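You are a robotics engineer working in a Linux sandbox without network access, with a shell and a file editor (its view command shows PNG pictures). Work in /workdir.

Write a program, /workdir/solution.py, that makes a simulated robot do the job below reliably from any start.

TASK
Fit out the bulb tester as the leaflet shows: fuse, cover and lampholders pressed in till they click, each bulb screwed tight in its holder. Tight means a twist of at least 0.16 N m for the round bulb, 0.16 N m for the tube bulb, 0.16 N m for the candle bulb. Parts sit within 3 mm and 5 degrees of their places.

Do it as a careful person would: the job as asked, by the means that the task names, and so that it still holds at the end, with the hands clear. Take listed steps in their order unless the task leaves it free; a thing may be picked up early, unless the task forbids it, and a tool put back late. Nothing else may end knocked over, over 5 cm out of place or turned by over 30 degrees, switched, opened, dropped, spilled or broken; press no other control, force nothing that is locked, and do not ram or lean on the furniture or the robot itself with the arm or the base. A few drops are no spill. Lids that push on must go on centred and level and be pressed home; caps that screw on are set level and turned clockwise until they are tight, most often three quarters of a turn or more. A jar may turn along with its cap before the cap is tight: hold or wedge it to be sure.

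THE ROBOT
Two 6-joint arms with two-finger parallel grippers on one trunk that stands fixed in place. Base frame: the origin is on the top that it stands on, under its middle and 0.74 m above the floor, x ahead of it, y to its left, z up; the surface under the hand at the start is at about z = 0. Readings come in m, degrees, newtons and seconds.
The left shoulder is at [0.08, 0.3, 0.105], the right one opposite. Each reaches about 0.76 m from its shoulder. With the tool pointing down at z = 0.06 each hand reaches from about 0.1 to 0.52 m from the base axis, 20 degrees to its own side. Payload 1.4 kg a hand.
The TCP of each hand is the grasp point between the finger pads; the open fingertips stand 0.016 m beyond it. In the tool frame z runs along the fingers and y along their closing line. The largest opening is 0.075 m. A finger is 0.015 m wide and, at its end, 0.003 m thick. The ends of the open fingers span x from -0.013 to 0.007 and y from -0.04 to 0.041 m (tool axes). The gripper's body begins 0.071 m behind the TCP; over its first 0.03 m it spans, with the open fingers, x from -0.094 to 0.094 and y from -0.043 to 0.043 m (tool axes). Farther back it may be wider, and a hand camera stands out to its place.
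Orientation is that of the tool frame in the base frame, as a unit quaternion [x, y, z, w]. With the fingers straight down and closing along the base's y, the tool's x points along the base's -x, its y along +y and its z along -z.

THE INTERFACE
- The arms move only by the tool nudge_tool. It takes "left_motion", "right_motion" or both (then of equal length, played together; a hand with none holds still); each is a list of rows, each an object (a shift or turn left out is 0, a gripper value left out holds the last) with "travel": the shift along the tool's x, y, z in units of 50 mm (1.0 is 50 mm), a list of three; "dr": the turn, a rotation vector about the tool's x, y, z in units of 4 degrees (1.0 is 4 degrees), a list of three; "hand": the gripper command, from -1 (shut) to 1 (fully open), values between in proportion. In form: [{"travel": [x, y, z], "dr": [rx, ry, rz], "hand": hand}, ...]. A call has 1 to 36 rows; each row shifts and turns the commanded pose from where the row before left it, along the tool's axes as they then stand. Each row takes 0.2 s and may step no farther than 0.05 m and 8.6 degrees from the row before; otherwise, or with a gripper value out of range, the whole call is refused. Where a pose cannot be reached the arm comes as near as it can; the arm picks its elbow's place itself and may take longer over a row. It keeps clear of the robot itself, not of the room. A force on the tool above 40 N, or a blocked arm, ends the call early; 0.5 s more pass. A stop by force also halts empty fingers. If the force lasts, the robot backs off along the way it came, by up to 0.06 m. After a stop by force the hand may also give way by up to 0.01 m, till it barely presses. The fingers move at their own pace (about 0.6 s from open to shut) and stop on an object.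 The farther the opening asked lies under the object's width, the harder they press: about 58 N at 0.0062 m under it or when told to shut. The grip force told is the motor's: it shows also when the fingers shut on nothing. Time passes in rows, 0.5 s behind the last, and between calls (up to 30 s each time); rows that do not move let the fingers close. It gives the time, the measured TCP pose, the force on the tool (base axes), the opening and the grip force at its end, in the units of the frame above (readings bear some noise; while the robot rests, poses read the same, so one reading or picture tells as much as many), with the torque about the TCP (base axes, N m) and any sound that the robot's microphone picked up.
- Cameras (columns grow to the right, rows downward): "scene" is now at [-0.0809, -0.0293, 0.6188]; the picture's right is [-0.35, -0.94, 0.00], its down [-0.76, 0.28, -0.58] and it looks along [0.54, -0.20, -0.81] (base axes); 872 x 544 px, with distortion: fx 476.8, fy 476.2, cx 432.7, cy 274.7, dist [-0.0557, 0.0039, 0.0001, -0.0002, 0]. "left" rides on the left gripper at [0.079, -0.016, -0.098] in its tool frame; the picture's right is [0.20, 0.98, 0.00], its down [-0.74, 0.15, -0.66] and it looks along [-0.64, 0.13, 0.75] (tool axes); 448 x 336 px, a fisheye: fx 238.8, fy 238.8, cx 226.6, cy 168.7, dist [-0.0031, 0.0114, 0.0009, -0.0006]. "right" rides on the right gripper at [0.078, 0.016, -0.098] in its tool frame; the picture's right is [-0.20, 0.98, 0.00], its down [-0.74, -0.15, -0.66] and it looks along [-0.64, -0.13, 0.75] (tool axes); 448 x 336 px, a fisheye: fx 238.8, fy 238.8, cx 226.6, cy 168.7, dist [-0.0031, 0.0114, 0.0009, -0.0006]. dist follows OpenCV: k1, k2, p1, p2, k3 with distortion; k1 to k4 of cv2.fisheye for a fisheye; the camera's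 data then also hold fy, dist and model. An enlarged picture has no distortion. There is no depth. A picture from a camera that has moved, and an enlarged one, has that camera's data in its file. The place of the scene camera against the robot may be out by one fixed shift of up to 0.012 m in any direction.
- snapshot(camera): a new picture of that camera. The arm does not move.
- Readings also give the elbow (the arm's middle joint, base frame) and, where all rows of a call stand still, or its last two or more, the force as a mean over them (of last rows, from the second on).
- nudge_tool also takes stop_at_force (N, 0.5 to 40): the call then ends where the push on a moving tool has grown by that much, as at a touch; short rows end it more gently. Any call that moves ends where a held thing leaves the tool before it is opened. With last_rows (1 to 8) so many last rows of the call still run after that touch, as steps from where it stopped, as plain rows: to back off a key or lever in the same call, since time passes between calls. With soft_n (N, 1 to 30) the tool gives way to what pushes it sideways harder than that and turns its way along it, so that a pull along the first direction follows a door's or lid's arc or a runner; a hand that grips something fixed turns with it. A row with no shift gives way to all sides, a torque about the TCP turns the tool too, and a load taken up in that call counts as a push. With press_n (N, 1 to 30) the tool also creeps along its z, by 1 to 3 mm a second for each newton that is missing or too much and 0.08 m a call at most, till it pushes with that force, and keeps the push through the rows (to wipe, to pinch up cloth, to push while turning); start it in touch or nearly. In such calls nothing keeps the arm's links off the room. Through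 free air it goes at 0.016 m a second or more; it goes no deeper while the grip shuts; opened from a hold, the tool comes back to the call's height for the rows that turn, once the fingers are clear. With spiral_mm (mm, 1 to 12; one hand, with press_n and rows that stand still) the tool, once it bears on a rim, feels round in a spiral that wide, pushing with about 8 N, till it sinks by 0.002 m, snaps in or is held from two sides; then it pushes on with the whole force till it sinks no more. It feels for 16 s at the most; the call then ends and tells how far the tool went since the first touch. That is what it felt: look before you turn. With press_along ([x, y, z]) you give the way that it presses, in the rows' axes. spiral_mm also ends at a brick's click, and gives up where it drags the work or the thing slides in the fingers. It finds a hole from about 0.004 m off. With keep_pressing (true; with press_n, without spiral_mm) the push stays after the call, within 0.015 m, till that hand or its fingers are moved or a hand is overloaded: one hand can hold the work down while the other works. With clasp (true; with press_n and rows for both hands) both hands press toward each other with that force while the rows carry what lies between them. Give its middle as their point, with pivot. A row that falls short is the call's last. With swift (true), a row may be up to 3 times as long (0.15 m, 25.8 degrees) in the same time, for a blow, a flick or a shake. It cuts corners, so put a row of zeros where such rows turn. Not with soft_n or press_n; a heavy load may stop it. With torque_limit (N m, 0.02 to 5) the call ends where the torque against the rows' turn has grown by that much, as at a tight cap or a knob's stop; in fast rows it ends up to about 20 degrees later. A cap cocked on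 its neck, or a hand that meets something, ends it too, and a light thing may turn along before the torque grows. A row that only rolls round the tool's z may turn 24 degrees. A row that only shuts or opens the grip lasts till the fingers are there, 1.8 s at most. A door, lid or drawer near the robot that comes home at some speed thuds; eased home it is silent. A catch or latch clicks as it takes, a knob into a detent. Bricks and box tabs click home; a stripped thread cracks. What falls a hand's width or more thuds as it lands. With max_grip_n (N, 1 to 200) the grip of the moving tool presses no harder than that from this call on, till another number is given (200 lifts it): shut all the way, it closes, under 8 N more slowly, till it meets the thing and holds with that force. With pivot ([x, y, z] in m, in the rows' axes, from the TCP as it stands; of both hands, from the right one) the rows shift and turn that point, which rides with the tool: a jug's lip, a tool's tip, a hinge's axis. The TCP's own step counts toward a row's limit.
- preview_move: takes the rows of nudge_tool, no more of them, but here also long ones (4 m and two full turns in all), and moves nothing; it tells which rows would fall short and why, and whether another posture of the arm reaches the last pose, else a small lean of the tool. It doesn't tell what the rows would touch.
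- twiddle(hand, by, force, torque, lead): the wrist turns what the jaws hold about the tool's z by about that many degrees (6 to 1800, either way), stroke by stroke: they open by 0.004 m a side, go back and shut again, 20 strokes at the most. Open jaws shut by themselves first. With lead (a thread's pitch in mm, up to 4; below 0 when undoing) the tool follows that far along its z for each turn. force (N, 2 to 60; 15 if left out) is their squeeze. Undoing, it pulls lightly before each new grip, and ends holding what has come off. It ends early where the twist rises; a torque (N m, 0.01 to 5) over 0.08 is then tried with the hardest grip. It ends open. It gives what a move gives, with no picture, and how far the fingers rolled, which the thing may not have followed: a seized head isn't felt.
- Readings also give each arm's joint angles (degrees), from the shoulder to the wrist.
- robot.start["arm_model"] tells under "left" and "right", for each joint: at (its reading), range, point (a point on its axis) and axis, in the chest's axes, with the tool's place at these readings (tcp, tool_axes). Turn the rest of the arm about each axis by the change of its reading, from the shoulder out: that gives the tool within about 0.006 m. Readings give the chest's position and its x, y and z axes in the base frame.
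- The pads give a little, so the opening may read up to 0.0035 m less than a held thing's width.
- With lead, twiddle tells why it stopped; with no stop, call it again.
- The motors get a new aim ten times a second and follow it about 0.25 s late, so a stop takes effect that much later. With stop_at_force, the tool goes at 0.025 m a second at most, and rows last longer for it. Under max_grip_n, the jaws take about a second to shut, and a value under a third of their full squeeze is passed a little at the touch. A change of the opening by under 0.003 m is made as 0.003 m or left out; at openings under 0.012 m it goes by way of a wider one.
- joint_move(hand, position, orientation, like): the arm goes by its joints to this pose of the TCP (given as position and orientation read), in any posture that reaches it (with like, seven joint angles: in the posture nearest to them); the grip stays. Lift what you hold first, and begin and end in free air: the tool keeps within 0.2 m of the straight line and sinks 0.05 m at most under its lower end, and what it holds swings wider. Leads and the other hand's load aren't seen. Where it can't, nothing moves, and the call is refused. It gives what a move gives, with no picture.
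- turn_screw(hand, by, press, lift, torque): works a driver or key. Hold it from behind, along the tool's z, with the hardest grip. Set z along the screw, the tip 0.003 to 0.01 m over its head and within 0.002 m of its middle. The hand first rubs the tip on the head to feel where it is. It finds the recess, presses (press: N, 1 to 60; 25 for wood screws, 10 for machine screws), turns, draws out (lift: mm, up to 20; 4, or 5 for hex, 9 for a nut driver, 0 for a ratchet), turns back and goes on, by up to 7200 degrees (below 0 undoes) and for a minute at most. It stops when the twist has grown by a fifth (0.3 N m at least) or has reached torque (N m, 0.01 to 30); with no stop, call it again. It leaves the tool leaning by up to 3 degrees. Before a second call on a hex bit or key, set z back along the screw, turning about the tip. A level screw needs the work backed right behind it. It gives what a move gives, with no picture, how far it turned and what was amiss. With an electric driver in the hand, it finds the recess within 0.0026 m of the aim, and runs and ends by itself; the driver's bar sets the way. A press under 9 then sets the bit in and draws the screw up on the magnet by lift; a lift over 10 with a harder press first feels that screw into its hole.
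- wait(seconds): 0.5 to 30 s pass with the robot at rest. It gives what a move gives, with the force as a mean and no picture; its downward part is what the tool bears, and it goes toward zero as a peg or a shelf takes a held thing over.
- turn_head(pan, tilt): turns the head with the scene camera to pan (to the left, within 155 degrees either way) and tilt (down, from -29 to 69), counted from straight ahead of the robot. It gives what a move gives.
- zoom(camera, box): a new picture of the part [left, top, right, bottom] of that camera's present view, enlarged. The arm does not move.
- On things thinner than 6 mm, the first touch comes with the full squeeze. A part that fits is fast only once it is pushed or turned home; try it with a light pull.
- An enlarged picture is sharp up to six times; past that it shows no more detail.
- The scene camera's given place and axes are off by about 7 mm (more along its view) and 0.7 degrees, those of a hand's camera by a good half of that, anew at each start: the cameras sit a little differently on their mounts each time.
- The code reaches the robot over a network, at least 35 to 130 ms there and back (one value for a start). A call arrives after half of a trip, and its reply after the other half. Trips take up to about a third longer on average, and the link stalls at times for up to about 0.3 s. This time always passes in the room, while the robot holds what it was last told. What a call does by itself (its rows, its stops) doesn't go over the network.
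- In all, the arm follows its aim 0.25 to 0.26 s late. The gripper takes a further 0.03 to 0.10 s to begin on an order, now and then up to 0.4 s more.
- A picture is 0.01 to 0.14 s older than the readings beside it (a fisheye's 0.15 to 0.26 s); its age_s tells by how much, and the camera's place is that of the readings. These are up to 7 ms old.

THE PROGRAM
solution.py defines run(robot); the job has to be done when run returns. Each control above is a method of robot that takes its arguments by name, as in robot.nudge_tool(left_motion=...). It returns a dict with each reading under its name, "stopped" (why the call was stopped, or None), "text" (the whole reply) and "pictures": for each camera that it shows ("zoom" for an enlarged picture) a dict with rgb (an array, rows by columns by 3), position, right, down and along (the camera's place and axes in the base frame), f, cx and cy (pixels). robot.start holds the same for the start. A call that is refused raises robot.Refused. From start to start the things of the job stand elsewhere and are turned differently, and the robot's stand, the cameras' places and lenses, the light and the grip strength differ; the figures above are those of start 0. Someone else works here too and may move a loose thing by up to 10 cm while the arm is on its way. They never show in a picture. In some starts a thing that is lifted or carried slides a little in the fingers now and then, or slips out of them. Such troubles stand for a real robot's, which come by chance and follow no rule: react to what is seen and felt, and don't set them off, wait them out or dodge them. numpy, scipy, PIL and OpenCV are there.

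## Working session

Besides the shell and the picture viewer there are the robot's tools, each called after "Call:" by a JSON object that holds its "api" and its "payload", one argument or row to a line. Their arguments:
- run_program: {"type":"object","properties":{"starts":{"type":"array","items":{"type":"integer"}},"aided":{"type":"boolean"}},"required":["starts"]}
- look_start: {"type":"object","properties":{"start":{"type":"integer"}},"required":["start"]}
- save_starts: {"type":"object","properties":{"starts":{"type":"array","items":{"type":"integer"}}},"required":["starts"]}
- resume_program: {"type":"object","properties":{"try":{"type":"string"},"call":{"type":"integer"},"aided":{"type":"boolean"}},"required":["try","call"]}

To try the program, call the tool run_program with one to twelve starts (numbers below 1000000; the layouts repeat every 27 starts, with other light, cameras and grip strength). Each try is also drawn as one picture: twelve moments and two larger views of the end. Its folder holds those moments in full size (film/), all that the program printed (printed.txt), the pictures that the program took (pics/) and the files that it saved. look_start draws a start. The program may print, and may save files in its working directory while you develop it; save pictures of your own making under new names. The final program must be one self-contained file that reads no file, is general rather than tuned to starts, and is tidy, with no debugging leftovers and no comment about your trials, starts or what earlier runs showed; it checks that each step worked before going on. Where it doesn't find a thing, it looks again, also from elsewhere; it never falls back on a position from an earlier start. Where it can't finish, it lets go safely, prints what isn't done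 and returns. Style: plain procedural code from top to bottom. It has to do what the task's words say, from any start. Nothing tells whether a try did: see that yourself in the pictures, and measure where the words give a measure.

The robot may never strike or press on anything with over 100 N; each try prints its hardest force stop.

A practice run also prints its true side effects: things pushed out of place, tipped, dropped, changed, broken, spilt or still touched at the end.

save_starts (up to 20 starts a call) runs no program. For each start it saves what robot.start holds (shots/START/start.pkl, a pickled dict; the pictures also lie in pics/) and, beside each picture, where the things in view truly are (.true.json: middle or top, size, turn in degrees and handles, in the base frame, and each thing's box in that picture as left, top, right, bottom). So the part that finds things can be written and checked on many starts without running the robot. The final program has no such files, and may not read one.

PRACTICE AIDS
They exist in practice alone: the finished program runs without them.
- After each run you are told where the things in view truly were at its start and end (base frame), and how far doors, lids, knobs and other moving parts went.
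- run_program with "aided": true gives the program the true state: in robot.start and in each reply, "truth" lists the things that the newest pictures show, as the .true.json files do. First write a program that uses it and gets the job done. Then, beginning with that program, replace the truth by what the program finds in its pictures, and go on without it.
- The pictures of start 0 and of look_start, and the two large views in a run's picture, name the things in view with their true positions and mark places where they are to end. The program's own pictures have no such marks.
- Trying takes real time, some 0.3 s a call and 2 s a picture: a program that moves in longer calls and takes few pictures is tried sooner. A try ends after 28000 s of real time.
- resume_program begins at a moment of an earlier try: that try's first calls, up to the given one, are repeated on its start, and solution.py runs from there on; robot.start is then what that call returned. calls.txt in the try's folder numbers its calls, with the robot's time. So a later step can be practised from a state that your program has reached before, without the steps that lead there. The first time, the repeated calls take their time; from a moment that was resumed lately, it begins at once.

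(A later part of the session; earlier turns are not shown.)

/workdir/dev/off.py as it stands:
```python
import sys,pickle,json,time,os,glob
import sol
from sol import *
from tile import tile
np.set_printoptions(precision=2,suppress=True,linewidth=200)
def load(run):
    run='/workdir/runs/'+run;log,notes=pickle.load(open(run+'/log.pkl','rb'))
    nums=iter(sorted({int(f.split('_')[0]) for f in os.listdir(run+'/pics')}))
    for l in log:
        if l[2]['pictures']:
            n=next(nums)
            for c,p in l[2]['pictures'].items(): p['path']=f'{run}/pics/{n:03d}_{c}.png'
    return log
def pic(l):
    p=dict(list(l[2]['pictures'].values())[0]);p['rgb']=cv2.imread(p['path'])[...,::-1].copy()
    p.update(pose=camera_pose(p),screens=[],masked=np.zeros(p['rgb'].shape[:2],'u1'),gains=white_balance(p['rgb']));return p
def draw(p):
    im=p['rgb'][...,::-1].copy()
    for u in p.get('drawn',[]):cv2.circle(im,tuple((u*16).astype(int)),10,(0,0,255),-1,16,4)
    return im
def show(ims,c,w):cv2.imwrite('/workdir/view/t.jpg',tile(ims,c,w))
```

```bash
cd /workdir; cat src/c_arm.py src/d_motion.py src/h_main.py
```

```text
# ---------------------------------------------------------------- the arms' geometry

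FEET = {"right": shift([0.06, -0.3, 0.105]), "left": shift([0.06, 0.3, 0.105])}
LINKS = mm([[0, 0, 0], [20, 0, 0], [0, 0, 263.8], [-59.8, 0, 245.15], [0, 0, 73.7], [0, 0, 0], [44, 0, 166.15]])
AXES = (Z, Y, Y, Y, X, Z)
STIFFNESS = np.array([80, 80, 80, 10, 10, 10])
LOWEST, HIGHEST = rad([-147, -87, 22, -87, -87, -116]), rad([147, 117, 174, 87, 87, 116])
OFFSETS, SAGS, FOOT, MOUNT, LENS = (slice(i, i + 6) for i in range(0, 30, 6))
LIKELY_ERRORS = np.r_[rad([0.5, 1, 1, 4, 4, 4]), rad([0.1, 0.15, 0.15, 0.8, 0.8, 0.8]), spread(12, 3, 1, 1.5),
                      spread(5, 5, 1, 1), 0.01, 0.006, 0.006]
ARM_BALLS = {
    1: mm([[0, 0, 0, 52], [0, 0, 50, 42], [0, 0, 90, 38], [0, 0, 130, 38], [0, 0, 175, 48], [0, 0, 220, 56],
           [0, 0, 264, 56]]),
    2: mm([[-35, 0, 25, 48]] + [[-60, 0, z, 38] for z in (60, 100, 140, 180, 215)]),
    3: mm([[0, 0, 0, 46], [-35, 0, 35, 36], [-48, 0, 74, 36], [-75, 0, 74, 36], [0, 0, 60, 40]]),
}
HAND_BALLS = mm([[-44, 0, z, 34] for z in (-160, -135, -110)] + [[-80, 0, -98, 22], [87, 17, -107, 20]]
                + [[x, 10, -112, 10] for x in (0, 20, 40, 60)]
                + [[x, y, -72, 15] for x in (-83, -57, -31, -5) for y in (-34, -11, 11, 34)])
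FINGER_BALLS = mm([[3.5, 1.5, 14, 2], [-5.5, 1.5, 14, 2], [3, 2.5, 7, 3], [-10, 2.5, 7, 3], [3, 3, -1, 3.5],
                   [-7, 3, -1, 3.5], [-17, 3, -1, 3.5], [2, 4, -10, 4.5], [-11, 4, -10, 4.5], [-24, 4, -10, 4.5],
                   [0, 7, -21, 6.5], [-15, 7, -21, 6.5], [-30, 7, -21, 6.5], [-2, 10, -34, 9], [-22, 10, -34, 9],
                   [-42, 10, -35, 9]] + [[x, 14, -54, 12] for x in (-4, -29, -54, -80)])
FINGER_SECTIONS = mm([[[x, y, z] for x in (back, 6) for y in (0, thickness)]
                      for z, back, thickness in ((16, -7, 3), (-12, -30, 7.5), (-28, -43, 14), (-50, -88, 24))])


def link_frames(q, foot):
    """The frames of the six links and of the tool, for one posture or many."""
    frames = [foot]
    for i, axis in enumerate(AXES):
        frames.append(frames[-1] @ shift(LINKS[i]) @ spin(axis, q[..., i]))
    return frames[1:] + [frames[-1] @ shift(LINKS[6])]


def tool_pose(q, foot):
    return link_frames(q, foot)[-1]


def posture_for(T, foot):
    """Joint angles that give a tool pose; NaN where it is out of reach."""
    T = inv(foot) @ T @ shift(-LINKS[6])
    swing = np.arctan2(T[..., Y, 3], T[..., X, 3])
    T = spin(Z, -swing) @ T
    pitch = np.arctan2(T[..., X, Z], T[..., Z, Z]) % (2 * np.pi)
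    out = T[..., X, 3] - LINKS[1, X] - LINKS[4, Z] * np.sin(pitch)
    up = T[..., Z, 3] - LINKS[4, Z] * np.cos(pitch)
    upper, fore = norm(LINKS[2]), norm(LINKS[3])
    cosine = (out ** 2 + up ** 2 - upper ** 2 - fore ** 2) / (2 * upper * fore)
    bend = np.arccos(np.where(np.abs(cosine) <= 1, cosine, np.nan))
    shoulder = np.arctan2(out, up) - np.arctan2(fore * np.sin(bend), upper + fore * cosine)
    elbow = bend + np.arctan2(-LINKS[3, X], LINKS[3, Z])
    return np.stack([swing, shoulder, elbow, pitch - shoulder - elbow, -np.arcsin(np.clip(T[..., Y, Z], -1, 1)),
                     np.arctan2(T[..., Y, X], T[..., Y, Y])], -1)


def joint_loads(q):
    """Roughly the torque that the arm's own weight puts on each joint."""
    frames = link_frames(q, np.eye(4))
    centres = [carry(frames[i], mm([p]))[..., 0, :] for i, p in
               ((1, [0, 0, 132]), (2, [-30, 0, 122]), (3, [0, 0, 37]), (4, [0, 0, 20]), (5, [10, 0, 90]))]
    weights = 9.8 * np.array([1.4, 1.0, 0.45, 0.35, 0.6])
    loads = []
    for i, axis in enumerate(AXES):
        moment = sum(np.cross(centres[k] - frames[i][..., :3, 3], -UP * weights[k]) for k in range(max(i - 1, 0), 5))
        loads.append((moment * frames[i][..., :3, axis]).sum(-1))
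    return np.stack(loads, -1)


def hand_balls(opening):
    finger = FINGER_BALLS + [0, opening / 2, 0, 0]
    return np.vstack([HAND_BALLS, finger, finger * [1, -1, 1, 1]])


def arm_balls(q, foot, opening):
    """Middles and radii of balls that cover the arm, from the shoulder to the fingers."""
    frames = link_frames(q, foot)
    groups = {**ARM_BALLS, 6: hand_balls(opening)}
    return (np.concatenate([carry(frames[i], balls[:, :3]) for i, balls in groups.items()], -2),
            np.concatenate([balls[:, 3] for balls in groups.values()]))


def ball_mask(picture, middles, radii):
    """The pixels that the balls cover."""
    mask = np.zeros(picture["rgb"].shape[:2], np.uint8)
    a = np.linspace(0, 2 * np.pi, 16, endpoint=False)[:, None]
    for middle, radius in zip(carry(inv(picture["pose"]), middles), radii):
        if middle[Z] > 2 * radius:
            u = unit(np.cross(middle, [0, 1, 0]))
            rim = middle + radius * (u * np.cos(a) + unit(np.cross(middle, u)) * np.sin(a))
            cv2.fillConvexPoly(mask, project(picture, rim).astype(np.int32), 1)
    return mask


def finger_mask(picture, tool, opening):
    mask = np.zeros(picture["rgb"].shape[:2], np.uint8)
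    for side in (1, -1):
        uv = pixels(picture, carry(tool, (FINGER_SECTIONS + [0, opening / 2, 0]) * [1, side, 1]))
        for pair in zip(uv, uv[1:]):
            cv2.fillConvexPoly(mask, cv2.convexHull(np.vstack(pair).round().astype(np.int32)), 1)
    return cv2.dilate(mask, np.ones((5, 5)))


def read_pose(reply, side):
    T = shift(reply[side + "_position"])
    T[:3, :3] = Rotation.from_quat(reply[side + "_orientation"]).as_matrix()
    return T


def true_posture(errors, q):
    """The joint angles that the links really have when the motors read q: each has an offset and sags."""
    return q + errors[OFFSETS] + errors[SAGS] * joint_loads(q)


def motor_posture(errors, q):
    read = q
    for _ in range(3):
        read = read + q - true_posture(errors, read)
    return read


def true_foot(arm, errors):
    return arm.trim @ nudged(FEET[arm.side], errors[FOOT])


def true_mount(arm, errors):
    return nudged(arm.told_mount, errors[MOUNT])


def true_tool(arm, errors, read):
    return tool_pose(true_posture(errors, posture_for(read, FEET[arm.side])), true_foot(arm, errors))


# ---------------------------------------------------------------- moving

ROOM = 0.05


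class Setback(Exception):
    """A step did not go as planned."""


def new_world(robot):
    """All that the program knows: the arms, the cameras and where the things are."""
    start = robot.start
    arms = [SimpleNamespace(side=side, errors=0 * LIKELY_ERRORS, sightings=[], trim=np.eye(4),
                            aim=posture_for(read_pose(start, side), FEET[side]),
                            told_mount=inv(read_pose(start, side)) @ camera_pose(start["pictures"][side]))
            for side in ("right", "left")]
    w = SimpleNamespace(robot=robot, arm=arms[0], idle=arms[1], things={}, fixtures=fixtures(), held=None, grip=None,
                        done=[], tried=[], heard="", views=dict(start["pictures"]), head_fix=np.eye(4),
                        gains={camera: white_balance(shot["rgb"]) for camera, shot in start["pictures"].items()})
    take_readings(w, start)
    return w


def take_readings(w, reply):
    w.reply = reply
    w.heard += str(reply.get("heard") or "")
    for arm in (w.arm, w.idle):
        arm.read = posture_for(read_pose(reply, arm.side), FEET[arm.side])
        arm.opening = reply[arm.side + "_gripper_width"]
        arm.foot = true_foot(arm, arm.errors)
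        arm.q = true_posture(arm.errors, arm.read)
        arm.tool = tool_pose(arm.q, arm.foot)


def change_arms(w):
    w.arm, w.idle = w.idle, w.arm


def nudge(w, aims, **options):
    """Gives the joints these aims, one a row."""
    arm = w.arm
    for first in range(0, len(aims), 36):
        poses = tool_pose(np.vstack([arm.aim, aims[first:first + 36]]), FEET[arm.side])
        rows = [{"travel": (step[:3] / 0.05).tolist(), "dr": (step[3:] / rad(4)).tolist()}
                for step in gap(np.eye(4), inv(poses[:-1]) @ poses[1:]).round(8)]
        take_readings(w, w.robot.nudge_tool(**{arm.side + "_motion": rows}, **options))
        arm.aim = aims[first + len(rows) - 1]
        if options or w.reply["stopped"] or "heard" in w.reply["text"] or "reach" in w.reply["text"]: note("  nudge", options, "F", np.array(w.reply["right_force"]), "M", np.array(w.reply["right_wrist_torque"]), "open", w.arm.opening * 1000, w.reply["right_finger_force"], [t for t in w.reply["text"].splitlines() if not t.startswith(("left_", "right_", "time", "chest", "head", "right joints"))])  #D
        if w.reply["stopped"] or "out of reach" in w.reply["text"]:
            arm.aim = arm.read
            break
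    if w.held and arm.opening < 0.004:
        lost, w.held = w.held, None
        raise Setback("the %s slipped out of the fingers" % lost)


def aims_along(arm, postures, speed, rest):
    """Aims that lead through closely spaced true postures, easing in and out, and then rest for some rows."""
    q = motor_posture(arm.errors, np.vstack([arm.q, postures])) + arm.aim - arm.read
    poses = tool_pose(q, FEET[arm.side])
    steps = gap(poses[:-1], poses[1:])
    way = np.r_[0, np.cumsum(np.maximum(norm(steps[:, :3], axis=1), 0.3 * norm(steps[:, 3:], axis=1)))]
    count = int(way[-1] / (0.2 * speed)) + 3
    paces = np.minimum(np.minimum(np.arange(count) + 0.5, count - 0.5 - np.arange(count)), 2)
    marks = np.r_[np.cumsum(paces) / paces.sum(), np.ones(rest)] * way[-1]
    return np.stack([np.interp(marks, way, joint) for joint in q.T], 1)


def line_to(arm, T):
    """The postures on the straight way to a true tool pose."""
    postures = posture_for(nudged(arm.tool, np.linspace(0, gap(arm.tool, T), 20)), arm.foot)
    if np.isnan(postures).any():
        raise Setback("out of reach")
    return postures


def travel(w, postures, speed=0.18, rest=2):
    nudge(w, aims_along(w.arm, postures, speed, rest))
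    miss = gap(w.arm.tool, tool_pose(postures[-1], w.arm.foot)); note("travel", np.degrees(w.arm.q), "miss", miss[:3] * 1000, np.degrees(miss[3:]))  #D
    if w.reply["stopped"]:
        raise Setback("the arm was stopped: " + w.reply["stopped"])


def slide(w, T, rest=1):
    travel(w, line_to(w.arm, T), 0.08, rest)


def settle(w, T, within):
    """Brings the soft arm to a pose by correcting what is left of the way a few times. Height counts half."""
    for _ in range(4):
        miss = gap(w.arm.tool, T)
        if norm(miss[:3] * [1, 1, 0.5]) < within and norm(miss[3:]) < 12 * within:
            return
        slide(w, T, rest=2)
    if norm(gap(w.arm.tool, T)[:3]) > 0.005 + within:
        raise Setback("something is in the hand's way")


def relax(w):
    """Takes all strain off the joints."""
    nudge(w, np.linspace(w.arm.aim, w.arm.read, int(np.abs(w.arm.aim - w.arm.read).sum() / rad(5)) + 3))


def set_jaws(w, opening, **options):
    rows = [{"hand": float(np.clip(opening / 0.0375 - 1, -1, 1))}] + [{"travel": [0, 0, 0]}] * 2
    take_readings(w, w.robot.nudge_tool(**{w.arm.side + "_motion": rows}, **options))
    if options: note("  jaws", w.arm.opening * 1000, w.reply["right_finger_force"], w.reply["stopped"])  #D


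def surroundings(w, skip=()):
    """Models and poses of all that is known to stand on the bench."""
    stand = w.arm.foot @ inv(FEET[w.arm.side])
    return ([(model, stand @ T) for model, T in w.fixtures]
            + [(MODELS[name], T) for name, T in w.things.items() if name not in skip])


def room_at(w, P, radii, skip=()):
    """The gap, up to ROOM, between each ball and the nearest thing."""
    room = np.full(P.shape[:-1], ROOM)
    radii = radii + 0 * room
    for model, T in surroundings(w, skip):
        away = P - carry(T, model["middle"])
        near = np.einsum("...i,...i", away, away) < (model["reach"] + radii + ROOM) ** 2
        if near.any():
            room[near] = np.minimum(room[near], distance(model, carry(inv(T), P[near])) - radii[near]
                                    - model.get("margin", 0))
    others, sizes = arm_balls(w.idle.q, w.idle.foot, w.idle.opening)
    near = ((P > others.min(0) - 0.12) & (P < others.max(0) + 0.12)).all(-1)
    others, sizes = others[sizes > 0.01], sizes[sizes > 0.01] + 0.02
    room[near] = np.minimum(room[near], (cdist(P[near], others) - sizes).min(1) - radii[near])
    return room


def own_room(arm, q, opening):
    """For each posture, how far the robot's own control is from stopping the arm short of the robot."""
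    P, radii = arm_balls(q - arm.errors[OFFSETS], FEET[arm.side], opening)
    upper, hand = slice(len(ARM_BALLS[1])), slice(-len(hand_balls(0)), -2 * len(FINGER_BALLS))
    folded = norm(P[:, upper, None] - P[:, None, hand], axis=-1) - radii[upper, None] - radii[hand] - 0.006
    return np.minimum(folded.min((1, 2)), (barred_distance(P[:, 7:]) - radii[7:]).min(1))


def clearance(w, q, opening, load=(), skip=()):
    """For each posture, the least gap around the arm, and that around the fingers and the points they carry."""
    P, radii = arm_balls(q, w.arm.foot, opening)
    P, radii = P[:, 3:], radii[3:]
    if len(load):
        P, radii = np.hstack([P, carry(tool_pose(q, w.arm.foot), load)]), np.r_[radii, np.zeros(len(load))]
    room = np.minimum(room_at(w, P, radii, skip), P[..., Z] - radii)
    return np.c_[np.minimum(room[:, radii >= 0.01].min(1), 2 * own_room(w.arm, q, opening)),
                 room[:, radii < 0.01].min(1)]


def joint_room(arm, q):
    """How far each posture is from the nearest end of a joint's range."""
    q = q - arm.errors[OFFSETS]
    return np.nan_to_num(np.minimum(q - LOWEST, HIGHEST - q).min(-1), nan=-1)


def room_along(w, ways):
    """The least gap around the arm and what it holds, for an array of postures."""
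    load = carry(inv(w.grip), MODELS[w.held]["skin"][:40]) if w.held else ()
    return clearance(w, ways.reshape(-1, 6), w.arm.opening, load).min(1).reshape(ways.shape[:-1])


def within_range(arm, q):
    return np.clip(q, *(arm.errors[OFFSETS] + [LOWEST + rad(3), HIGHEST - rad(3)]))


def way_out(w, q, wanted):
    """A posture near q to which the room grows fastest."""
    best = q
    if room_along(w, q) < wanted:
        for size in (1, 0.5, 0.25):
            steps = unit(best - q) + size * rng.normal(size=(40, 6)) * [1, 1, 1, 1, 0.5, 0.5]
            lengths = norm(gap(tool_pose(q, w.arm.foot), tool_pose(q + 0.01 * steps, w.arm.foot))[:, :3], axis=1)
            steps /= np.maximum(lengths / 0.01 / 0.05, norm(steps, axis=1) / 0.3)[:, None]
            options = np.vstack([best, within_range(w.arm, q + steps)])
            best = options[np.exp(-room_along(w, np.linspace(q, options, 7)[1:]) / 0.01).sum(0).argmin()]
    return best


def find_path(w, goal):
    """A way in joint space: out into the open, across on a line that is bent till it is well clear, and in again."""
    arm, wanted = w.arm, ROOM * (0.7 if w.arm.sightings else 1)
    corners = np.linspace(way_out(w, arm.q, wanted), way_out(w, goal, wanted), 5)
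    count = 9 + int(15 * np.abs(corners[-1] - corners[0])[:5].max())
    blend = np.array([np.interp(np.linspace(0, 4, count), range(5), row) for row in np.eye(5)]).T
    for size in np.tile(np.geomspace(0.4, 0.08, 3), 8):
        room = room_along(w, blend @ corners)
        if room.min() >= min(0.7 * wanted, room[0], room[-1]):
            break
        bends = rng.normal(size=(30, 1, 6)) * rng.uniform(size=(30, 1, 6)) * rng.integers(2, size=(30, 3, 1)) * size
        bends[0] = 0
        options = np.tile(corners, (30, 1, 1))
        options[:, 1:4] = within_range(arm, corners[1:4] + bends)
        tight = np.maximum(1 - room_along(w, blend @ options) / wanted, 0) ** 2
        length = norm(np.diff(options, axis=1) * [1, 1, 1, 0.6, 0.6, 0.3], axis=(1, 2))
        corners = options[(length + 5 * tight.mean(1) + 5 * tight.max(1)).argmin()]
    corners = np.vstack([arm.q, corners, goal])
    way = np.vstack([np.linspace(a, b, 25) for a, b in zip(corners, corners[1:])])
    room = room_along(w, way)
    note("path", (room[::12] * 1000).round(), room.min() * 1000)  #D
    if room.min() < min(room[0], room[-1], 0.008) - 0.003:
        raise Setback("no free way")
    return way


def go(w, goal, rest=1):
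    """Moves through free air to a posture."""
    arm = w.arm
    if joint_room(arm, goal) < -rad(1):
        raise Setback("out of reach")
    for _ in range(3):
        travel(w, find_path(w, goal), rest=rest)
        if np.abs(arm.q - goal).max() < rad(2.5):
            arm.aim = arm.read + np.clip(arm.aim - arm.read, -rad(0.8), rad(0.8))
            return
    raise Setback("the arm did not arrive")




# ---------------------------------------------------------------- the job

def attempt(w, step, *arguments):
    """Does a step and tells whether it worked."""
    try:
        step(w, *arguments)
    except Exception as trouble:
        print("Setback:", trouble)
        import traceback; note("SETBACK", step.__name__, trouble if isinstance(trouble, Setback) else "CRASH " + traceback.format_exc())  #D
        return False
    return True


def put_away(w, part):
    """Leaves the held part in its place if it is there, else on the bench."""
    relax(w)
    if in_place(w, part, held_pose(w)):
        let_go(w, w.arm.opening + 0.012)
    else:
        attempt(w, slide, raised(w.arm.tool, 0.015))
        set_down(w, part)
        del w.things[part.name]


def back_off(w, part=None):
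    """Gets the hand empty and clear after a setback."""
    for _ in range(3):
        if w.held:
            attempt(w, put_away, part)
    w.held = None
    relax(w)
    set_jaws(w, w.arm.opening + 0.012)
    if clearance(w, w.arm.q[None], w.arm.opening).min() < 0.03:
        if not attempt(w, slide, raised(w.arm.tool @ BACK, 0.003)):
            slide(w, raised(w.arm.tool, 0.03))


def get_ready(w):
    first_look(w)
    go(w, OUT_OF_SIGHT)
    survey(w)
    compare(w)  #D
    gauge_arm(w)


def locate(w, part):
    """Looks for a part in its place, on the bench, and at last with the hand camera."""
    go(w, OUT_OF_SIGHT)
    seen = inspect(w, "scene", part.name, raised(goal_pose(w, part), part.seat))
    if seen is not None:
        w.things[part.name] = seen
    survey(w)
    if part.name not in w.things:
        search_by_hand(w, part.name)
    compare(w)  #D
    if part.name not in w.things:
        raise Setback("can't find the " + part.name)


def fit_part(w, part):
    w.heard = ""
    set_trim(w, np.eye(4))
    if part.name not in w.things:
        locate(w, part)
    if part.mate == "tester":
        click_in(w, part)
    else:
        screw_in(w, part)
    w.things[part.name] = goal_pose(w, part)
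    w.done.append(part.name)
    w.tried.clear()
    note("DONE", part.name)  #D


def persevere(w, tries, step, *arguments):
    for _ in range(tries):
        save(w)  #D
        if attempt(w, step, *arguments):
            return True
        attempt(w, back_off, *arguments)
    return False


def run(robot):
    w = new_world(robot)
    if persevere(w, 3, get_ready):
        for part in PARTS:
            if not persevere(w, 8, fit_part, part):
                break
    attempt(w, go, PARKED)
    left = [part.name for part in PARTS if part.name not in w.done]
    print("Not done: " + ", ".join(left) if left else "The tester is fitted out.")
```

```bash
cd /workdir; cat src/f_grips.py
```

```text
# ---------------------------------------------------------------- the parts, their places and their grips

def grip_at(point, tilt, inset, turn=0):
    """The tool's pose in a part's frame that has the point between the pads, inset mm from their ends."""
    on_pad = mm([min(6 - inset, -2.5), 0, 16 - inset])
    return shift(mm(point)) @ spin(Z, rad(turn)) @ spin(Y, rad(180 + tilt)) @ shift(-on_pad)


def part(name, place, twins, grips, **facts):
    """twins: the turns that leave the part as it is; grips: (tool pose, width, cost of using it at the place)."""
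    pad = mm([[x, side, z] for z in range(-28, 17, 4) for x in np.linspace(0.82 * z - 20, 6, 8) for side in (1, -1)])
    grips = [(G, width / 1000, cost) for G, width, cost in grips
             if distance(MODELS[name], carry(G, pad * [1.15, width / 2, 1.1])).min() > -0.0003]
    poses, widths, costs = map(np.array, zip(*grips))
    return SimpleNamespace(name=name, place=place, twins=twins, grips=poses, widths=widths, costs=costs, **facts)


def turns(count):
    return spin(Z, np.linspace(0, 2 * np.pi, count, endpoint=False))


def both_ways(*tilts):
    return sorted({sign * tilt for tilt in tilts for sign in (1, -1)})


def fuse_part():
    grips = [(grip_at([0, 0, 0], 90 + tilt, 4 - abs(tilt) / 10), 10.1, abs(tilt) / 5) for tilt in both_ways(0, 6)]
    return part("cartridge fuse", shift(mm([120, 0, 45.7])) @ spin(Y, rad(90)),
                np.concatenate([turns(24), spin(X, np.pi) @ turns(24)]), grips, steady=1, entry=0.007,
                seat=0, squeeze=45, mate="tester")


def cover_part():
    grips = [(grip_at([x, 0, 18], tilt, 11, turn), width, abs(tilt) / 30 + abs(x) / 5 + turn / 200)
             for tilt in both_ways(0, 15, 30, 40, 50, 90)
             for x, turn, width in ((0, 0, 34), (18, 0, 34), (-18, 0, 34), (0, 90, 58))]
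    return part("fuse cover", shift(mm([120, 0, 30])), turns(2), grips, steady=3, entry=0.021, seat=0, squeeze=45,
                mate="tester")


def holder_part(name, x):
    width = 2000 * MODELS[name]["profile"][0, 1]
    grips = [(grip_at([0, 0, height], tilt, inset, turn), width, abs(tilt) / 60 + 2 / inset)
             for tilt in both_ways(0, 15, 30, 40, 46, 52, 58, 65, 75, 90, 115, 135, 160)
             for turn in range(0, 90, 15) for height, inset in ((30, 12), (34, 8))]
    return part(name, shift(mm([x, 0, 22])), turns(4), grips, steady=2, entry=0.008, seat=0.006, squeeze=45,
                mate="tester")


def bulb_part(name, holder, waist, seat):
    """A grip in which the glass hides the screw base from the hand camera is of no use at the holder."""
    width = 2000 * MODELS[name]["profile"][:, 1].max()
    grips = [(grip_at([0, 0, waist], tilt, inset), width, abs(tilt) / 100 + 4 / inset + NEVER * (0 < tilt < 80))
             for tilt in both_ways(0, 20, 35, 50, 60, 70, 80, 90, 105, 120, 135, 160) for inset in (8, 11)]
    return part(name, holder.place @ shift(mm([0, 0, 27])), turns(24), grips, steady=1, entry=0.017, seat=seat / 1000,
                squeeze=32, mate=holder.name, waist=waist)


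NEVER = 99.0
TIGHT = 0.16
HOLDERS = [holder_part("white lampholder", -125), holder_part("black lampholder", -40),
           holder_part("brown lampholder", 40)]
BULBS = [bulb_part("round bulb", HOLDERS[0], 56, 10), bulb_part("tube bulb", HOLDERS[1], 62, 8),
         bulb_part("candle bulb", HOLDERS[2], 58, 7)]
PARTS = [fuse_part(), cover_part()] + HOLDERS + BULBS
BACK = shift([0, 0, -0.04])
PADS = mm([-3, 0, 8])


def access_cost(w, part, tools, opening, touching=NEVER):
    """How tight it is for the open hand to come to each pose and leave it upward. Poses tried before cost more."""
    stations = np.stack([tools, tools @ shift(BACK[:3, 3] / 2), tools @ BACK, shift(0.025 * UP) @ tools], -3)
    q = posture_for(stations, w.arm.foot)
    joints, balls = joint_room(w.arm, q).min(-1), hand_balls(opening)
    ok = joints > 0
    ok[ok] = (carry(tools[ok], balls[:, :3])[..., Z] - balls[:, 3]).min(1) > -0.006
    costs = np.full(ok.shape, NEVER)
    if ok.any():
        body, fingers = clearance(w, q[ok].reshape(-1, 6), opening, skip=[part.name]).reshape(-1, 4, 2).min(1).T
        costs[ok] = np.minimum(2 * np.exp(-body / 0.008) + 2 * np.exp(-fingers / 0.002) + np.exp(-joints[ok] / rad(5))
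                               + 2 * np.abs(tools[ok][:, Z, Y]) + 0.1 * norm(q[ok][:, 0, 4:], axis=1), NEVER)
        costs[ok] += touching * ((body < 0.001) | (fingers < 0))
        for T in w.tried:
            costs[ok] += 1.5 * np.exp(-norm(gap(T, tools[ok]) / spread(25, 25, 25, 25), axis=1) ** 2)
    return costs


def grip_options(w, part, poses, grips, openings):
    """For each pose of the part and each grip: the cost of taking or leaving it so, and the tool's pose."""
    tools = poses[:, None, None] @ part.twins @ grips[:, None]
    costs = np.zeros(tools.shape[:3])
    for opening in set(openings):
        costs[:, openings == opening] = access_cost(w, part, tools[:, openings == opening], opening)
    best = costs.argmin(2)
    return costs.min(2), tools[(*np.indices(best.shape), best)]


def pinch(model, grips):
    """Centres each grip on what lies between its pads. Gives the grips, their widths and how unsure they are."""
    x, y, z = np.moveaxis(carry(inv(grips).astype(np.float32), model["cloud"]), -1, 0)
    inset, sides = np.minimum(np.minimum(0.006 - x, 0.016 - z), (x + 0.02 - 0.82 * z) / 1.3), np.array([y, -y])
    outer, inner, deep = (np.where(inset > depth, sides, -0.05 - 9 * depth).max(2) for depth in (-0.002, 0.004, 0.007))
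    touched = (inset > -0.002) & (sides > outer[..., None] - 0.0004)
    touch = np.stack([(x * touched).sum(2), (z * touched).sum(2)], -1) / (touched.sum(2)[..., None] + 1e-6)
    widths = np.maximum(outer.sum(0), 0.005)
    slope, shallow = (outer - inner).max(0) / 0.006, np.minimum((outer - deep).max(0) / 0.003, 1)
    skew = norm(touch[0] - touch[1], axis=1) / widths
    lever = norm(carry(inv(grips), model["middle"][None])[:, 0, ::2] - touch[0], axis=1)
    unsure = 10 * slope + shallow + 8 * skew + 30 * lever + NEVER * ((widths > 0.064) | (z.min(1) < -0.05))
    return grips @ shift(np.outer(outer[0] - outer[1], [0, 0.5, 0])), widths, unsure


def awkward_grip(w, part):
    """Searches for any grip that can take a part which lies far off or close to something: (grip, width, opening)."""
    model, T, count = MODELS[part.name], w.things[part.name], 20000
    core = carry(T, model["middle"] + rng.choice(model["skin"] - model["middle"], count) * [0.3, 0.3, 0.8])
    tools = (shift(core) @ spin(Z, rng.uniform(-np.pi, np.pi, count)) @ spin(Y, np.pi - rng.uniform(0, 1.2, count))
             @ spin(Z, rng.uniform(-np.pi, np.pi, count)) @ shift(mm([1, 0, -11])))
    tools = tools[joint_room(w.arm, posture_for(tools, w.arm.foot)) > rad(1)][:1000]
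    if not len(tools):
        return None
    spare = np.full(len(tools), 0.008)
    for size in np.geomspace(1, 0.15, 12):
        grips, widths, costs = pinch(model, inv(T) @ tools)
        tools, openings = T @ grips, np.round((widths + spare) / 0.002) * 0.002
        costs += 8 * np.exp((widths - openings) / 0.003)
        for opening in set(openings):
            costs[openings == opening] += access_cost(w, part, tools[openings == opening], opening, 2)
        order = np.argsort(costs)[:25]
        parents, steps = rng.choice(order, 200), rng.normal(size=(200, 6)) * spread(2, 2, 7, 7) * size
        tools = np.concatenate([tools[order], nudged(tools[parents], steps, mm([0, 0, 11]))])
        spare = np.clip(np.r_[spare[order], rng.normal(spare[parents], 0.0015)], 0.004, 0.012)
    best = order[0]
    note("awkward", part.name, costs[best], pinch(model, grips[[best]])[2], widths[best] * 1000, "at", carry(grips[best], mm([0, 0, 11])) * 1000, "y up", tools[0][2, 1])  #D
    return grips[best], widths[best], openings[best]


def goal_pose(w, part):
    return w.things["tester"] @ part.place


def free_rests(w, part, T, count):
    """Poses in which the part could be set down on a clear patch of the bench: steady ones, or tilted as in T."""
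    model = MODELS[part.name]
    places = w.bench[norm(w.bench - FEET["right"][:3, 3], axis=1) < 0.55]
    places = places[room_at(w, places + 0.02 * UP, model["reach"], [part.name]) > 0.02]
    as_it_is = shift(-np.r_[carry(T, model["middle"])[:2], carry(T, model["skin"])[:, Z].min() - 0.001]) @ T
    rests = rng.choice(2 * model["rests"][:part.steady] + [as_it_is], count)
    return shift(rng.choice(places, count)) @ spin(Z, rng.uniform(0, 2 * np.pi, count)) @ rests


def plan_move(w, part):
    """Chooses a grip and where to take the part with it: to its place, or else to where it can be gripped anew."""
    poses = np.array([w.things[part.name], goal_pose(w, part)])
    grips, widths, openings = part.grips, part.widths, part.widths + 0.012
    if grip_options(w, part, poses[:1], grips, openings)[0].min() > 3.5:
        extra = awkward_grip(w, part)
        if extra:
            grips, widths, openings = (np.array([*old, new]) for old, new in zip((grips, widths, openings), extra))
    costs, tools = grip_options(w, part, poses, grips, openings)
    costs[1] += np.r_[part.costs, NEVER][:len(grips)]
    for good_enough in (4, 7, 9, 12, NEVER):
        onward = np.r_[NEVER, 0, np.full(len(poses) - 2, NEVER)]
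        for _ in range(2):
            onward[2:] = 1.5 + (costs[2:] + (costs + onward[:, None]).min(0)).min(1)
        onward[2:][[not at_rest(part.name, T) for T in poses[2:]]] = 4
        total = costs[0] + costs + onward[:, None]
        stop, grip = np.unravel_index(total.argmin(), total.shape)
        if total.min() < good_enough:
            note("plan", part.name, "stop", stop, "cost", total.min(), costs[0, grip], costs[stop, grip], "tilts", np.degrees(np.arccos(-tools[[0, stop], grip, 2, 2])), np.sign(tools[[0, stop], grip, 2, 0]))  #D
            return SimpleNamespace(take=tools[0, grip], width=widths[grip], opening=openings[grip],
                                   rest=None if stop == 1 else poses[stop])
        if costs[0].min() >= NEVER:
            break
        more = free_rests(w, part, poses[0], 30)
        more_costs, more_tools = grip_options(w, part, more, grips, openings)
        poses, costs, tools = map(np.concatenate, ((poses, more), (costs, more_costs), (tools, more_tools)))
    del w.things[part.name]
    raise Setback("no way to grip the " + part.name)
```

```bash
cd /workdir; cat src/g_handling.py; cat dev/full.py dev/rp.py
```

```text
# ---------------------------------------------------------------- taking and carrying a part

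def nearest_twin(part, T, like):
    options = T @ part.twins
    return options[norm(gap(like, options)[:, 3:], axis=1).argmin()]


def raised(T, height):
    return shift(height * UP) @ T


def held_pose(w):
    return w.arm.tool @ inv(w.grip)


def lookout(w, grip):
    """The posture a little short of a grip, raised where the hand camera would look too flatly along the bench."""
    too_low = max(grip[Z, 3] + 0.085 - (grip @ BACK @ w.arm.told_mount)[Z, 3], 0)
    options = posture_for(shift(np.outer([1, 0.7, 0.4, 0], too_low * UP)) @ grip @ BACK, w.arm.foot)
    options = options[joint_room(w.arm, options) > 0]
    room = room_along(w, options)
    return options[room >= min(room[-1], 0.015)][0]


def reach_for(w, part):
    """Brings the open hand before the part and checks that it and its neighbours are still where they were."""
    for _ in range(4):
        known, move = w.things[part.name], plan_move(w, part)
        w.tried.append(move.take)
        if w.arm.opening > move.opening + 0.002:
            set_jaws(w, move.opening)
        go(w, lookout(w, move.take))
        set_jaws(w, move.opening)
        others_moved = check_things(w)
        seen = inspect(w, "hand", part.name, known)
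        if seen is None:
            w.things.pop(part.name, None)
            raise Setback("the %s is not where it was" % part.name)
        seen = w.things[part.name] = nearest_twin(part, seen, known)
        change = gap(known, seen, MODELS[part.name]["middle"])
        note("hand sees", part.name, change[:3] * 1000, np.degrees(change[3:]))  #D
        if not others_moved and norm(change[:3]) < 0.006 and norm(change[3:]) < rad(8):
            move.take = seen @ inv(known) @ move.take
            return move
        w.tried.pop()
    raise Setback("the %s does not keep still" % part.name)


def take(w, part):
    move = reach_for(w, part)
    if norm(gap(w.arm.tool, move.take @ BACK)[:3]) > 0.015:
        slide(w, move.take @ BACK)
    for short, within in ((0.024, 0.0018), (0.011, 0.0012), (0, 0.0012)):
        settle(w, move.take @ shift(-short * UP), within)
    if norm(gap(w.arm.tool, move.take)[:3]) > 0.0035:
        raise Setback("the fingers do not get round the " + part.name)
    set_jaws(w, 0, max_grip_n=part.squeeze)
    if abs(w.arm.opening + 0.001 - move.width) > 0.005:
        raise Setback("the grip on the %s missed" % part.name)
    centred = w.arm.tool @ shift((inv(w.arm.tool) @ move.take)[:3, 3] * [0, 1, 0])
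    w.held, w.grip = part.name, inv(w.things.pop(part.name)) @ centred
    return move


def measure_grip(w, pictures):
    """Fits how the held part sits in the fingers. Gives how far that is from what was thought."""
    model, freedom = MODELS[w.held], np.r_[mm([1.5, 0.5, 1.5]), rad([2, 4, 2])]
    views = [(dict(p, pose=inv(p["tool"]) @ p["pose"], screens=[(m, inv(p["tool"]) @ T) for m, T in p["screens"]]),
              model) for p in pictures]
    best = edge_fit(views, inv(w.grip), freedom)
    for slip in rad([0, 0, 0, -10, 10, -20, 20, -35, 35, -50, 50, -70, 70]):
        if slip and best["share"] > 0.85:
            break
        T = shift(PADS) @ spin(Y, slip) @ shift(-PADS) @ inv(w.grip)
        if slip:
            T = edge_search(views, T, 2.5 * freedom)
        fit = edge_fit(views, edge_search(views, T, freedom), freedom)
        if fit["share"] > best["share"] + 0.01 + abs(slip) / 10 and fit["count"] > 0.7 * best["count"]:
            best = fit
    if best["share"] < 0.6 or best["count"] < 25:
        raise Setback("can't see how the %s sits in the fingers" % w.held)
    for p, m in views: edge_terms(p, m, best["pose"], 1); shown(p, "held %.2f %d" % (best["share"], best["count"]))  #D
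    d = gap(inv(w.grip), best["pose"], carry(w.grip, PADS)); note("held", best["share"], best["count"], d[:3] * 1000, np.degrees(d[3:]))  #D
    change, w.grip = norm(gap(inv(w.grip), best["pose"])[:3]), inv(best["pose"])
    return change


def lower_onto(w, T):
    """Lowers the held part with a few newtons at most, steering it over the pose T."""
    arm, goal, stuck = w.arm, T @ w.grip, 0
    while stuck < 2:
        height = gap(goal, arm.tool)[Z]
        strain = gap(*tool_pose(np.array([arm.read, arm.aim]), arm.foot))[:3]
        step = np.clip(strain + gap(arm.tool, raised(goal, height - 0.0045))[:3], -0.01, 0.01) - strain
        slide(w, shift(arm.tool[:3, 3] + step - goal[:3, 3]) @ goal)
        stuck += strain[Z] < -0.003 and height - gap(goal, arm.tool)[Z] < 0.001 or height < -0.01
        note("   lower", gap(goal, arm.tool)[:3] * 1000, "strain", (strain + step) * 1000, "F", np.array(w.reply["right_force"]))  #D


def let_go(w, opening):
    relax(w)
    w.things[w.held], w.held = held_pose(w), None
    away = w.arm.tool @ BACK
    set_jaws(w, opening)
    slide(w, raised(away, 0.003))


def set_down(w, part, planned=None):
    """Sets the held part down in the planned pose if it can, else where that is handiest."""
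    opening, rests = w.arm.opening + 0.012, free_rests(w, part, held_pose(w), 60)
    if planned is not None:
        rests[0] = planned
    costs, tools = (item[:, 0] for item in grip_options(w, part, rests, w.grip[None], np.array([opening])))
    costs += [0 if at_rest(part.name, T) else 3 for T in rests]
    best = 0 if planned is not None and costs[0] < NEVER else costs.argmin()
    if costs[best] >= NEVER:
        raise Setback("no place to set the %s down" % part.name)
    go(w, posture_for(raised(tools[best], 0.022), w.arm.foot))
    slide(w, raised(tools[best], 0.006))
    lower_onto(w, tools[best] @ inv(w.grip))
    let_go(w, opening)
    w.things[part.name] = rests[best]


def bring(w, part):
    """Takes the part and holds it over its place; on the way it is set down and gripped anew as often as needed."""
    for _ in range(5):
        move = take(w, part)
        slide(w, raised(move.take, 0.025), rest=2)
        measure_grip(w, [look(w, "hand", around(part.name, held_pose(w), 0.012))])
        costs, tools = grip_options(w, part, goal_pose(w, part)[None], w.grip[None], np.array([move.opening]))
        if move.rest is None and costs[0, 0] < NEVER:
            w.tried.append(tools[0, 0])
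            go(w, posture_for(raised(tools[0, 0], part.entry + 0.015), w.arm.foot))
            return tools[0, 0] @ inv(w.grip)
        set_down(w, part, move.rest)
    raise Setback("no grip brings the %s to its place" % part.name)


# ---------------------------------------------------------------- setting a part in and pressing it home

def set_trim(w, trim):
    w.arm.trim = trim
    take_readings(w, w.reply)


def trim_arm(w, picture, name):
    """Takes out what is left of the arm's error in this posture, by where a fixed thing appears to the hand."""
    views, T = [(picture, MODELS[name])], w.things[name]
    fit = edge_fit(views, edge_search(views, T, spread(1, 1, 0.2, 0.2)), spread(1.2, 1.2, 0.3, 0.3))
    shown(picture, "trim %.2f %d" % (fit["share"], fit["count"]))  #D
    d = gap(w.arm.tool, T @ inv(fit["pose"]) @ w.arm.tool); note("trim", fit["share"], fit["count"], d[:3] * 1000, np.degrees(d[3:]))  #D
    if fit["share"] > 0.6 and fit["count"] > 40:
        change = T @ inv(fit["pose"])
        set_trim(w, change @ w.arm.trim)
        picture.update(pose=change @ picture["pose"], tool=change @ picture["tool"])


def line_up(w, part, goal):
    """Holds the part straight over its place, as both cameras see it."""
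    for height in part.entry + mm([11, 9, 9]):
        settle(w, raised(goal, height) @ w.grip, 0.0025)
        close = look(w, "hand", np.vstack([around(part.name, held_pose(w), 0.015), around(part.name, goal, 0.03)]))
        trim_arm(w, close, part.mate)
        if measure_grip(w, [close, look(w, "scene", around(part.name, held_pose(w), 0.01))]) < 0.002:
            break
    settle(w, raised(goal, part.entry + 0.005) @ w.grip, 0.0008)


def bends_for(arm, forces):
    """How far the aim of each soft joint must lie past it for the pads to exert these forces."""
    levers = gap(arm.tool, tool_pose(arm.q + 1e-6 * np.eye(6), arm.foot), PADS)[:, :3] / 1e-6
    return forces @ levers.T / STIFFNESS


def push(w, forces):
    """Exerts these forces one after the other, and then none."""
    aims = np.vstack([w.arm.aim, w.arm.read + bends_for(w.arm, forces), w.arm.read])
    nudge(w, np.vstack([np.linspace(a, b, int(np.abs(b - a).sum() / rad(5)) + 2)[1:] for a, b in zip(aims, aims[1:])]))


def wiggle(w):
    a = np.linspace(0, 4 * np.pi, 24)
    push(w, np.c_[3.5 * np.sin(a / 4) * np.cos(a), 3.5 * np.sin(a / 4) * np.sin(a), 0 * a - 4])


def press_home(w):
    """Presses the held part down, harder each time, till it clicks or the wrist can't bear more."""
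    for force in (12, 20, 28, 35):
        bends = bends_for(w.arm, -force * UP)
        if "snap" not in w.heard and np.abs(bends).max() < rad(20) and joint_room(w.arm, w.arm.q + bends) > 0:
            push(w, np.outer([0.3, 0.6, 1, 1, 1, 1, 0.5], -force * UP))
            note("press", force, w.heard, w.arm.tool[2, 3] * 1000)  #D
    return "snap" in w.heard


def set_in(w, part):
    """Brings the part and lowers it into its place. All but a bulb are pressed as well."""
    goal = bring(w, part)
    for _ in range(3):
        line_up(w, part, goal)
        lower_onto(w, goal)
        if gap(goal, held_pose(w))[Z] > part.seat + (part.entry - part.seat) * 0.3 + 0.0008:
            wiggle(w)
            note("WIGGLED", gap(goal, held_pose(w))[:3] * 1000)  #D
        if part.mate == "tester":
            press_home(w)
        note("set in", part.name, gap(goal, held_pose(w))[:3] * 1000)  #D
        if "snap" in w.heard or gap(goal, held_pose(w))[Z] < min(part.seat + 0.004, part.entry - 0.0015):
            let_go(w, w.arm.opening + 0.012)
            return
        slide(w, raised(goal, part.entry + 0.015) @ w.grip)
    raise Setback("the %s does not go in" % part.name)


def in_place(w, part, T):
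    """Whether the part in this pose stands in its place, home or not."""
    goal, slack = goal_pose(w, part), part.seat if part.mate == "tester" else part.entry - 0.003
    miss = gap(goal, nearest_twin(part, T, goal))
    return norm(miss[:2]) < 0.003 + slack / 5 and -0.004 < miss[Z] < 0.003 + slack and norm(miss[3:5]) < rad(12)


def click_in(w, part):
    if not in_place(w, part, w.things[part.name]):
        set_in(w, part)
    if "snap" not in w.heard:
        move = take(w, part)
        if not press_home(w):
            raise Setback("the %s does not click" % part.name)
        let_go(w, move.opening)


# ---------------------------------------------------------------- screwing a bulb in

def plan_stroke(w, part, opening):
    """The longest clockwise sweep of tool poses about the bulb's axis; the hand leans only where that gains much."""
    loose, best = raised(goal_pose(w, part), part.seat), []
    for tilt in (0, -10, 10, -20, 20, -30, 30):
        tools = loose @ spin(Z, -rad(np.arange(0, 720, 5))) @ grip_at([0, 0, part.waist], tilt, 11)
        q = posture_for(tools, w.arm.foot)
        free = joint_room(w.arm, q) > rad(2.5)
        if free.any():
            free[free] = clearance(w, q[free], opening, skip=[part.name]).min(1) > 0.008
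            sweep = max(np.split(tools, np.flatnonzero(~free)), key=len)[1:]
            best = sweep if len(sweep) > 1.15 * len(best) else best
    if len(best) < 8:
        raise Setback("no room to turn the " + part.name)
    note("stroke", 5 * len(best), np.degrees(np.arccos(-best[0][2, 2])))  #D
    return best


def plan_way_in(w, sweep, opening):
    """A pose of the sweep at which the open fingers can come round the bulb, and the pose to come from."""
    ways = shift(mm([[0, 0, -55], [0, 0, -40], [-30, 0, -35], [-38, 0, -15], [-42, 0, 0],
                     [-30, 0, -55], [0, 0, -70]]))
    stations = (sweep[:, None] @ ways).reshape(-1, 4, 4)
    q = posture_for(stations, w.arm.foot)
    room = np.minimum(joint_room(w.arm, q) - rad(2), rad(4)) / 4
    room[room > 0] = np.minimum(room[room > 0], clearance(w, q[room > 0], opening).min(1))
    best = (room - 2e-5 * np.arange(len(room))).argmax()
    note("way in", best // len(ways), best % len(ways), room[best] * 1000)  #D
    return best // len(ways), stations[best]


def swing(w, sweep, index):
    """Turns the open hand about the bulb to that pose of the sweep."""
    now = norm(gap(w.arm.tool, sweep)[:, 3:], axis=1).argmin()
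    if now != index:
        travel(w, posture_for(sweep[np.linspace(now, index, abs(now - index) + 1).astype(int)], w.arm.foot), 0.2)
    settle(w, sweep[index], 0.0012)


def twist(w):
    return w.reply[w.arm.side + "_wrist_torque"][Z]


def tighten(w, part):
    """Turns on in small steps. Tells whether the twist rose to well over what is asked, friction allowed for."""
    axis, twists = shift(goal_pose(w, part)[:3, 3]), []
    for _ in range(14):
        T = axis @ spin(Z, -rad(2.5)) @ inv(axis) @ w.arm.tool
        if joint_room(w.arm, posture_for(T, w.arm.foot) + w.arm.aim - w.arm.read) < 0:
            break
        slide(w, T, rest=2)
        twists.append(twist(w))
        if min(twists[-2:]) > 2.5 * TIGHT and len(twists) > 1 or len(twists) > 3 and max(twists) < TIGHT:
            break
    note("twists", np.array(twists))  #D
    return len(twists) > 1 and min(twists[-2:]) > 2.5 * TIGHT


def look_at_bulb(w, part):
    """Measures with both cameras how high the bulb stands over its seat."""
    T, freedom = w.things.pop(part.name), spread(1.5, 3, 3, 1)
    close = look(w, "hand", np.vstack([around(part.mate, w.things[part.mate], 0.06), around(part.name, T, 0.01)]))
    close["screens"].append((MODELS[part.name], T))
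    trim_arm(w, close, "tester")
    views = [(picture, MODELS[part.name]) for picture in (close, look(w, "scene", around(part.name, T, 0.015)))]
    fit = max((edge_fit(views, edge_search(views, T, freedom), freedom) for _ in range(3)), key=lambda f: f["share"])
    for p, m in views: edge_terms(p, m, fit["pose"], 1); shown(p, "bulb %.2f %d" % (fit["share"], fit["count"]))  #D
    note("bulb at", gap(goal_pose(w, part), fit["pose"])[:3] * 1000, np.degrees(np.arccos(fit["pose"][2, 2])), fit["share"], fit["count"])  #D
    if fit["share"] < 0.65 or fit["count"] < 40 or not in_place(w, part, fit["pose"]):
        raise Setback("the %s is not in its holder" % part.name)
    w.things[part.name] = fit["pose"]
    return gap(goal_pose(w, part), fit["pose"])[Z]


def screw_in(w, part):
    if not in_place(w, part, w.things[part.name]):
        set_in(w, part)
    opening = part.widths[0] + 0.016
    sweep = plan_stroke(w, part, opening)
    index, station = plan_way_in(w, sweep, opening)
    set_jaws(w, opening)
    go(w, posture_for(station, w.arm.foot), rest=3)
    height = np.clip(look_at_bulb(w, part), 0, part.seat)
    settle(w, sweep[index], 0.002)
    tight, turned = False, 0
    while not tight and turned < 1800:
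        stroke = raised(sweep, height - part.seat)
        swing(w, stroke, 0)
        set_jaws(w, 0, max_grip_n=part.squeeze)
        start = w.arm.tool
        nudge(w, aims_along(w.arm, posture_for(raised(stroke, -0.005), w.arm.foot), 0.18, 0), torque_limit=0.22)
        tight = bool(w.reply["stopped"]) and tighten(w, part)
        turned += 5 * max(norm(gap(w.arm.tool, sweep)[:, 3:], axis=1).argmin(), 12)
        height = max(height + min(gap(start, w.arm.tool)[Z], 0), 0)
        note("screw", turned, height * 1000, tight, [(t["centre"][2], t["yaw"], t["tilt"]) for t in w.reply.get("truth") or [] if t["name"] == part.name])  #D
        relax(w)
        set_jaws(w, opening)
    swing(w, raised(sweep, height - part.seat), index)
    settle(w, station, 0.004)
    w.things[part.name] = raised(goal_pose(w, part), height)
    if look_at_bulb(w, part) > 0.004 or not tight:
        raise Setback("the %s does not screw home" % part.name)
import sys; sys.path.insert(0,'/workdir/dev')
from run import wrap
import sol
run=wrap(sol.run)
# replay helper: world at a given call of a logged run, with a fake robot that returns logged pictures
from off import *
class Fake:
    def __init__(s,log):s.log=log;s.call=0
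    def zoom(s,**k):
        r=s.log[s.call][2];c,p=list(r['pictures'].items())[0]
        return dict(pictures={c:dict(p,rgb=cv2.imread(p['path'])[...,::-1].copy())})
    snapshot=zoom
_logs={}
def world(run,call):
    log=_logs.get(run) or _logs.setdefault(run,load(run))
    n=max(int(f.split('_')[-1][:-4]) for f in glob.glob(f'/workdir/runs/{run}/state_*.pkl') if int(f.split('_')[-1][:-4])<=call)
    w=SimpleNamespace(**pickle.load(open(f'/workdir/runs/{run}/state_{n}.pkl','rb')),robot=Fake(log),fixtures=fixtures());w.robot.call=call
    take_readings(w,[l[2] for l in log[:call+1] if 'right_position' in l[2]][-1]);return w
ims=[]
def shown(p,label):
    im=draw(p);cv2.putText(im,label,(4,im.shape[0]-8),0,0.6,(0,255,255),1);ims.append(im)
sol.shown=shown;sol.note=lambda *a:print(*[f'{x:.3g}' if isinstance(x,(float,np.floating)) else x for x in a])
```

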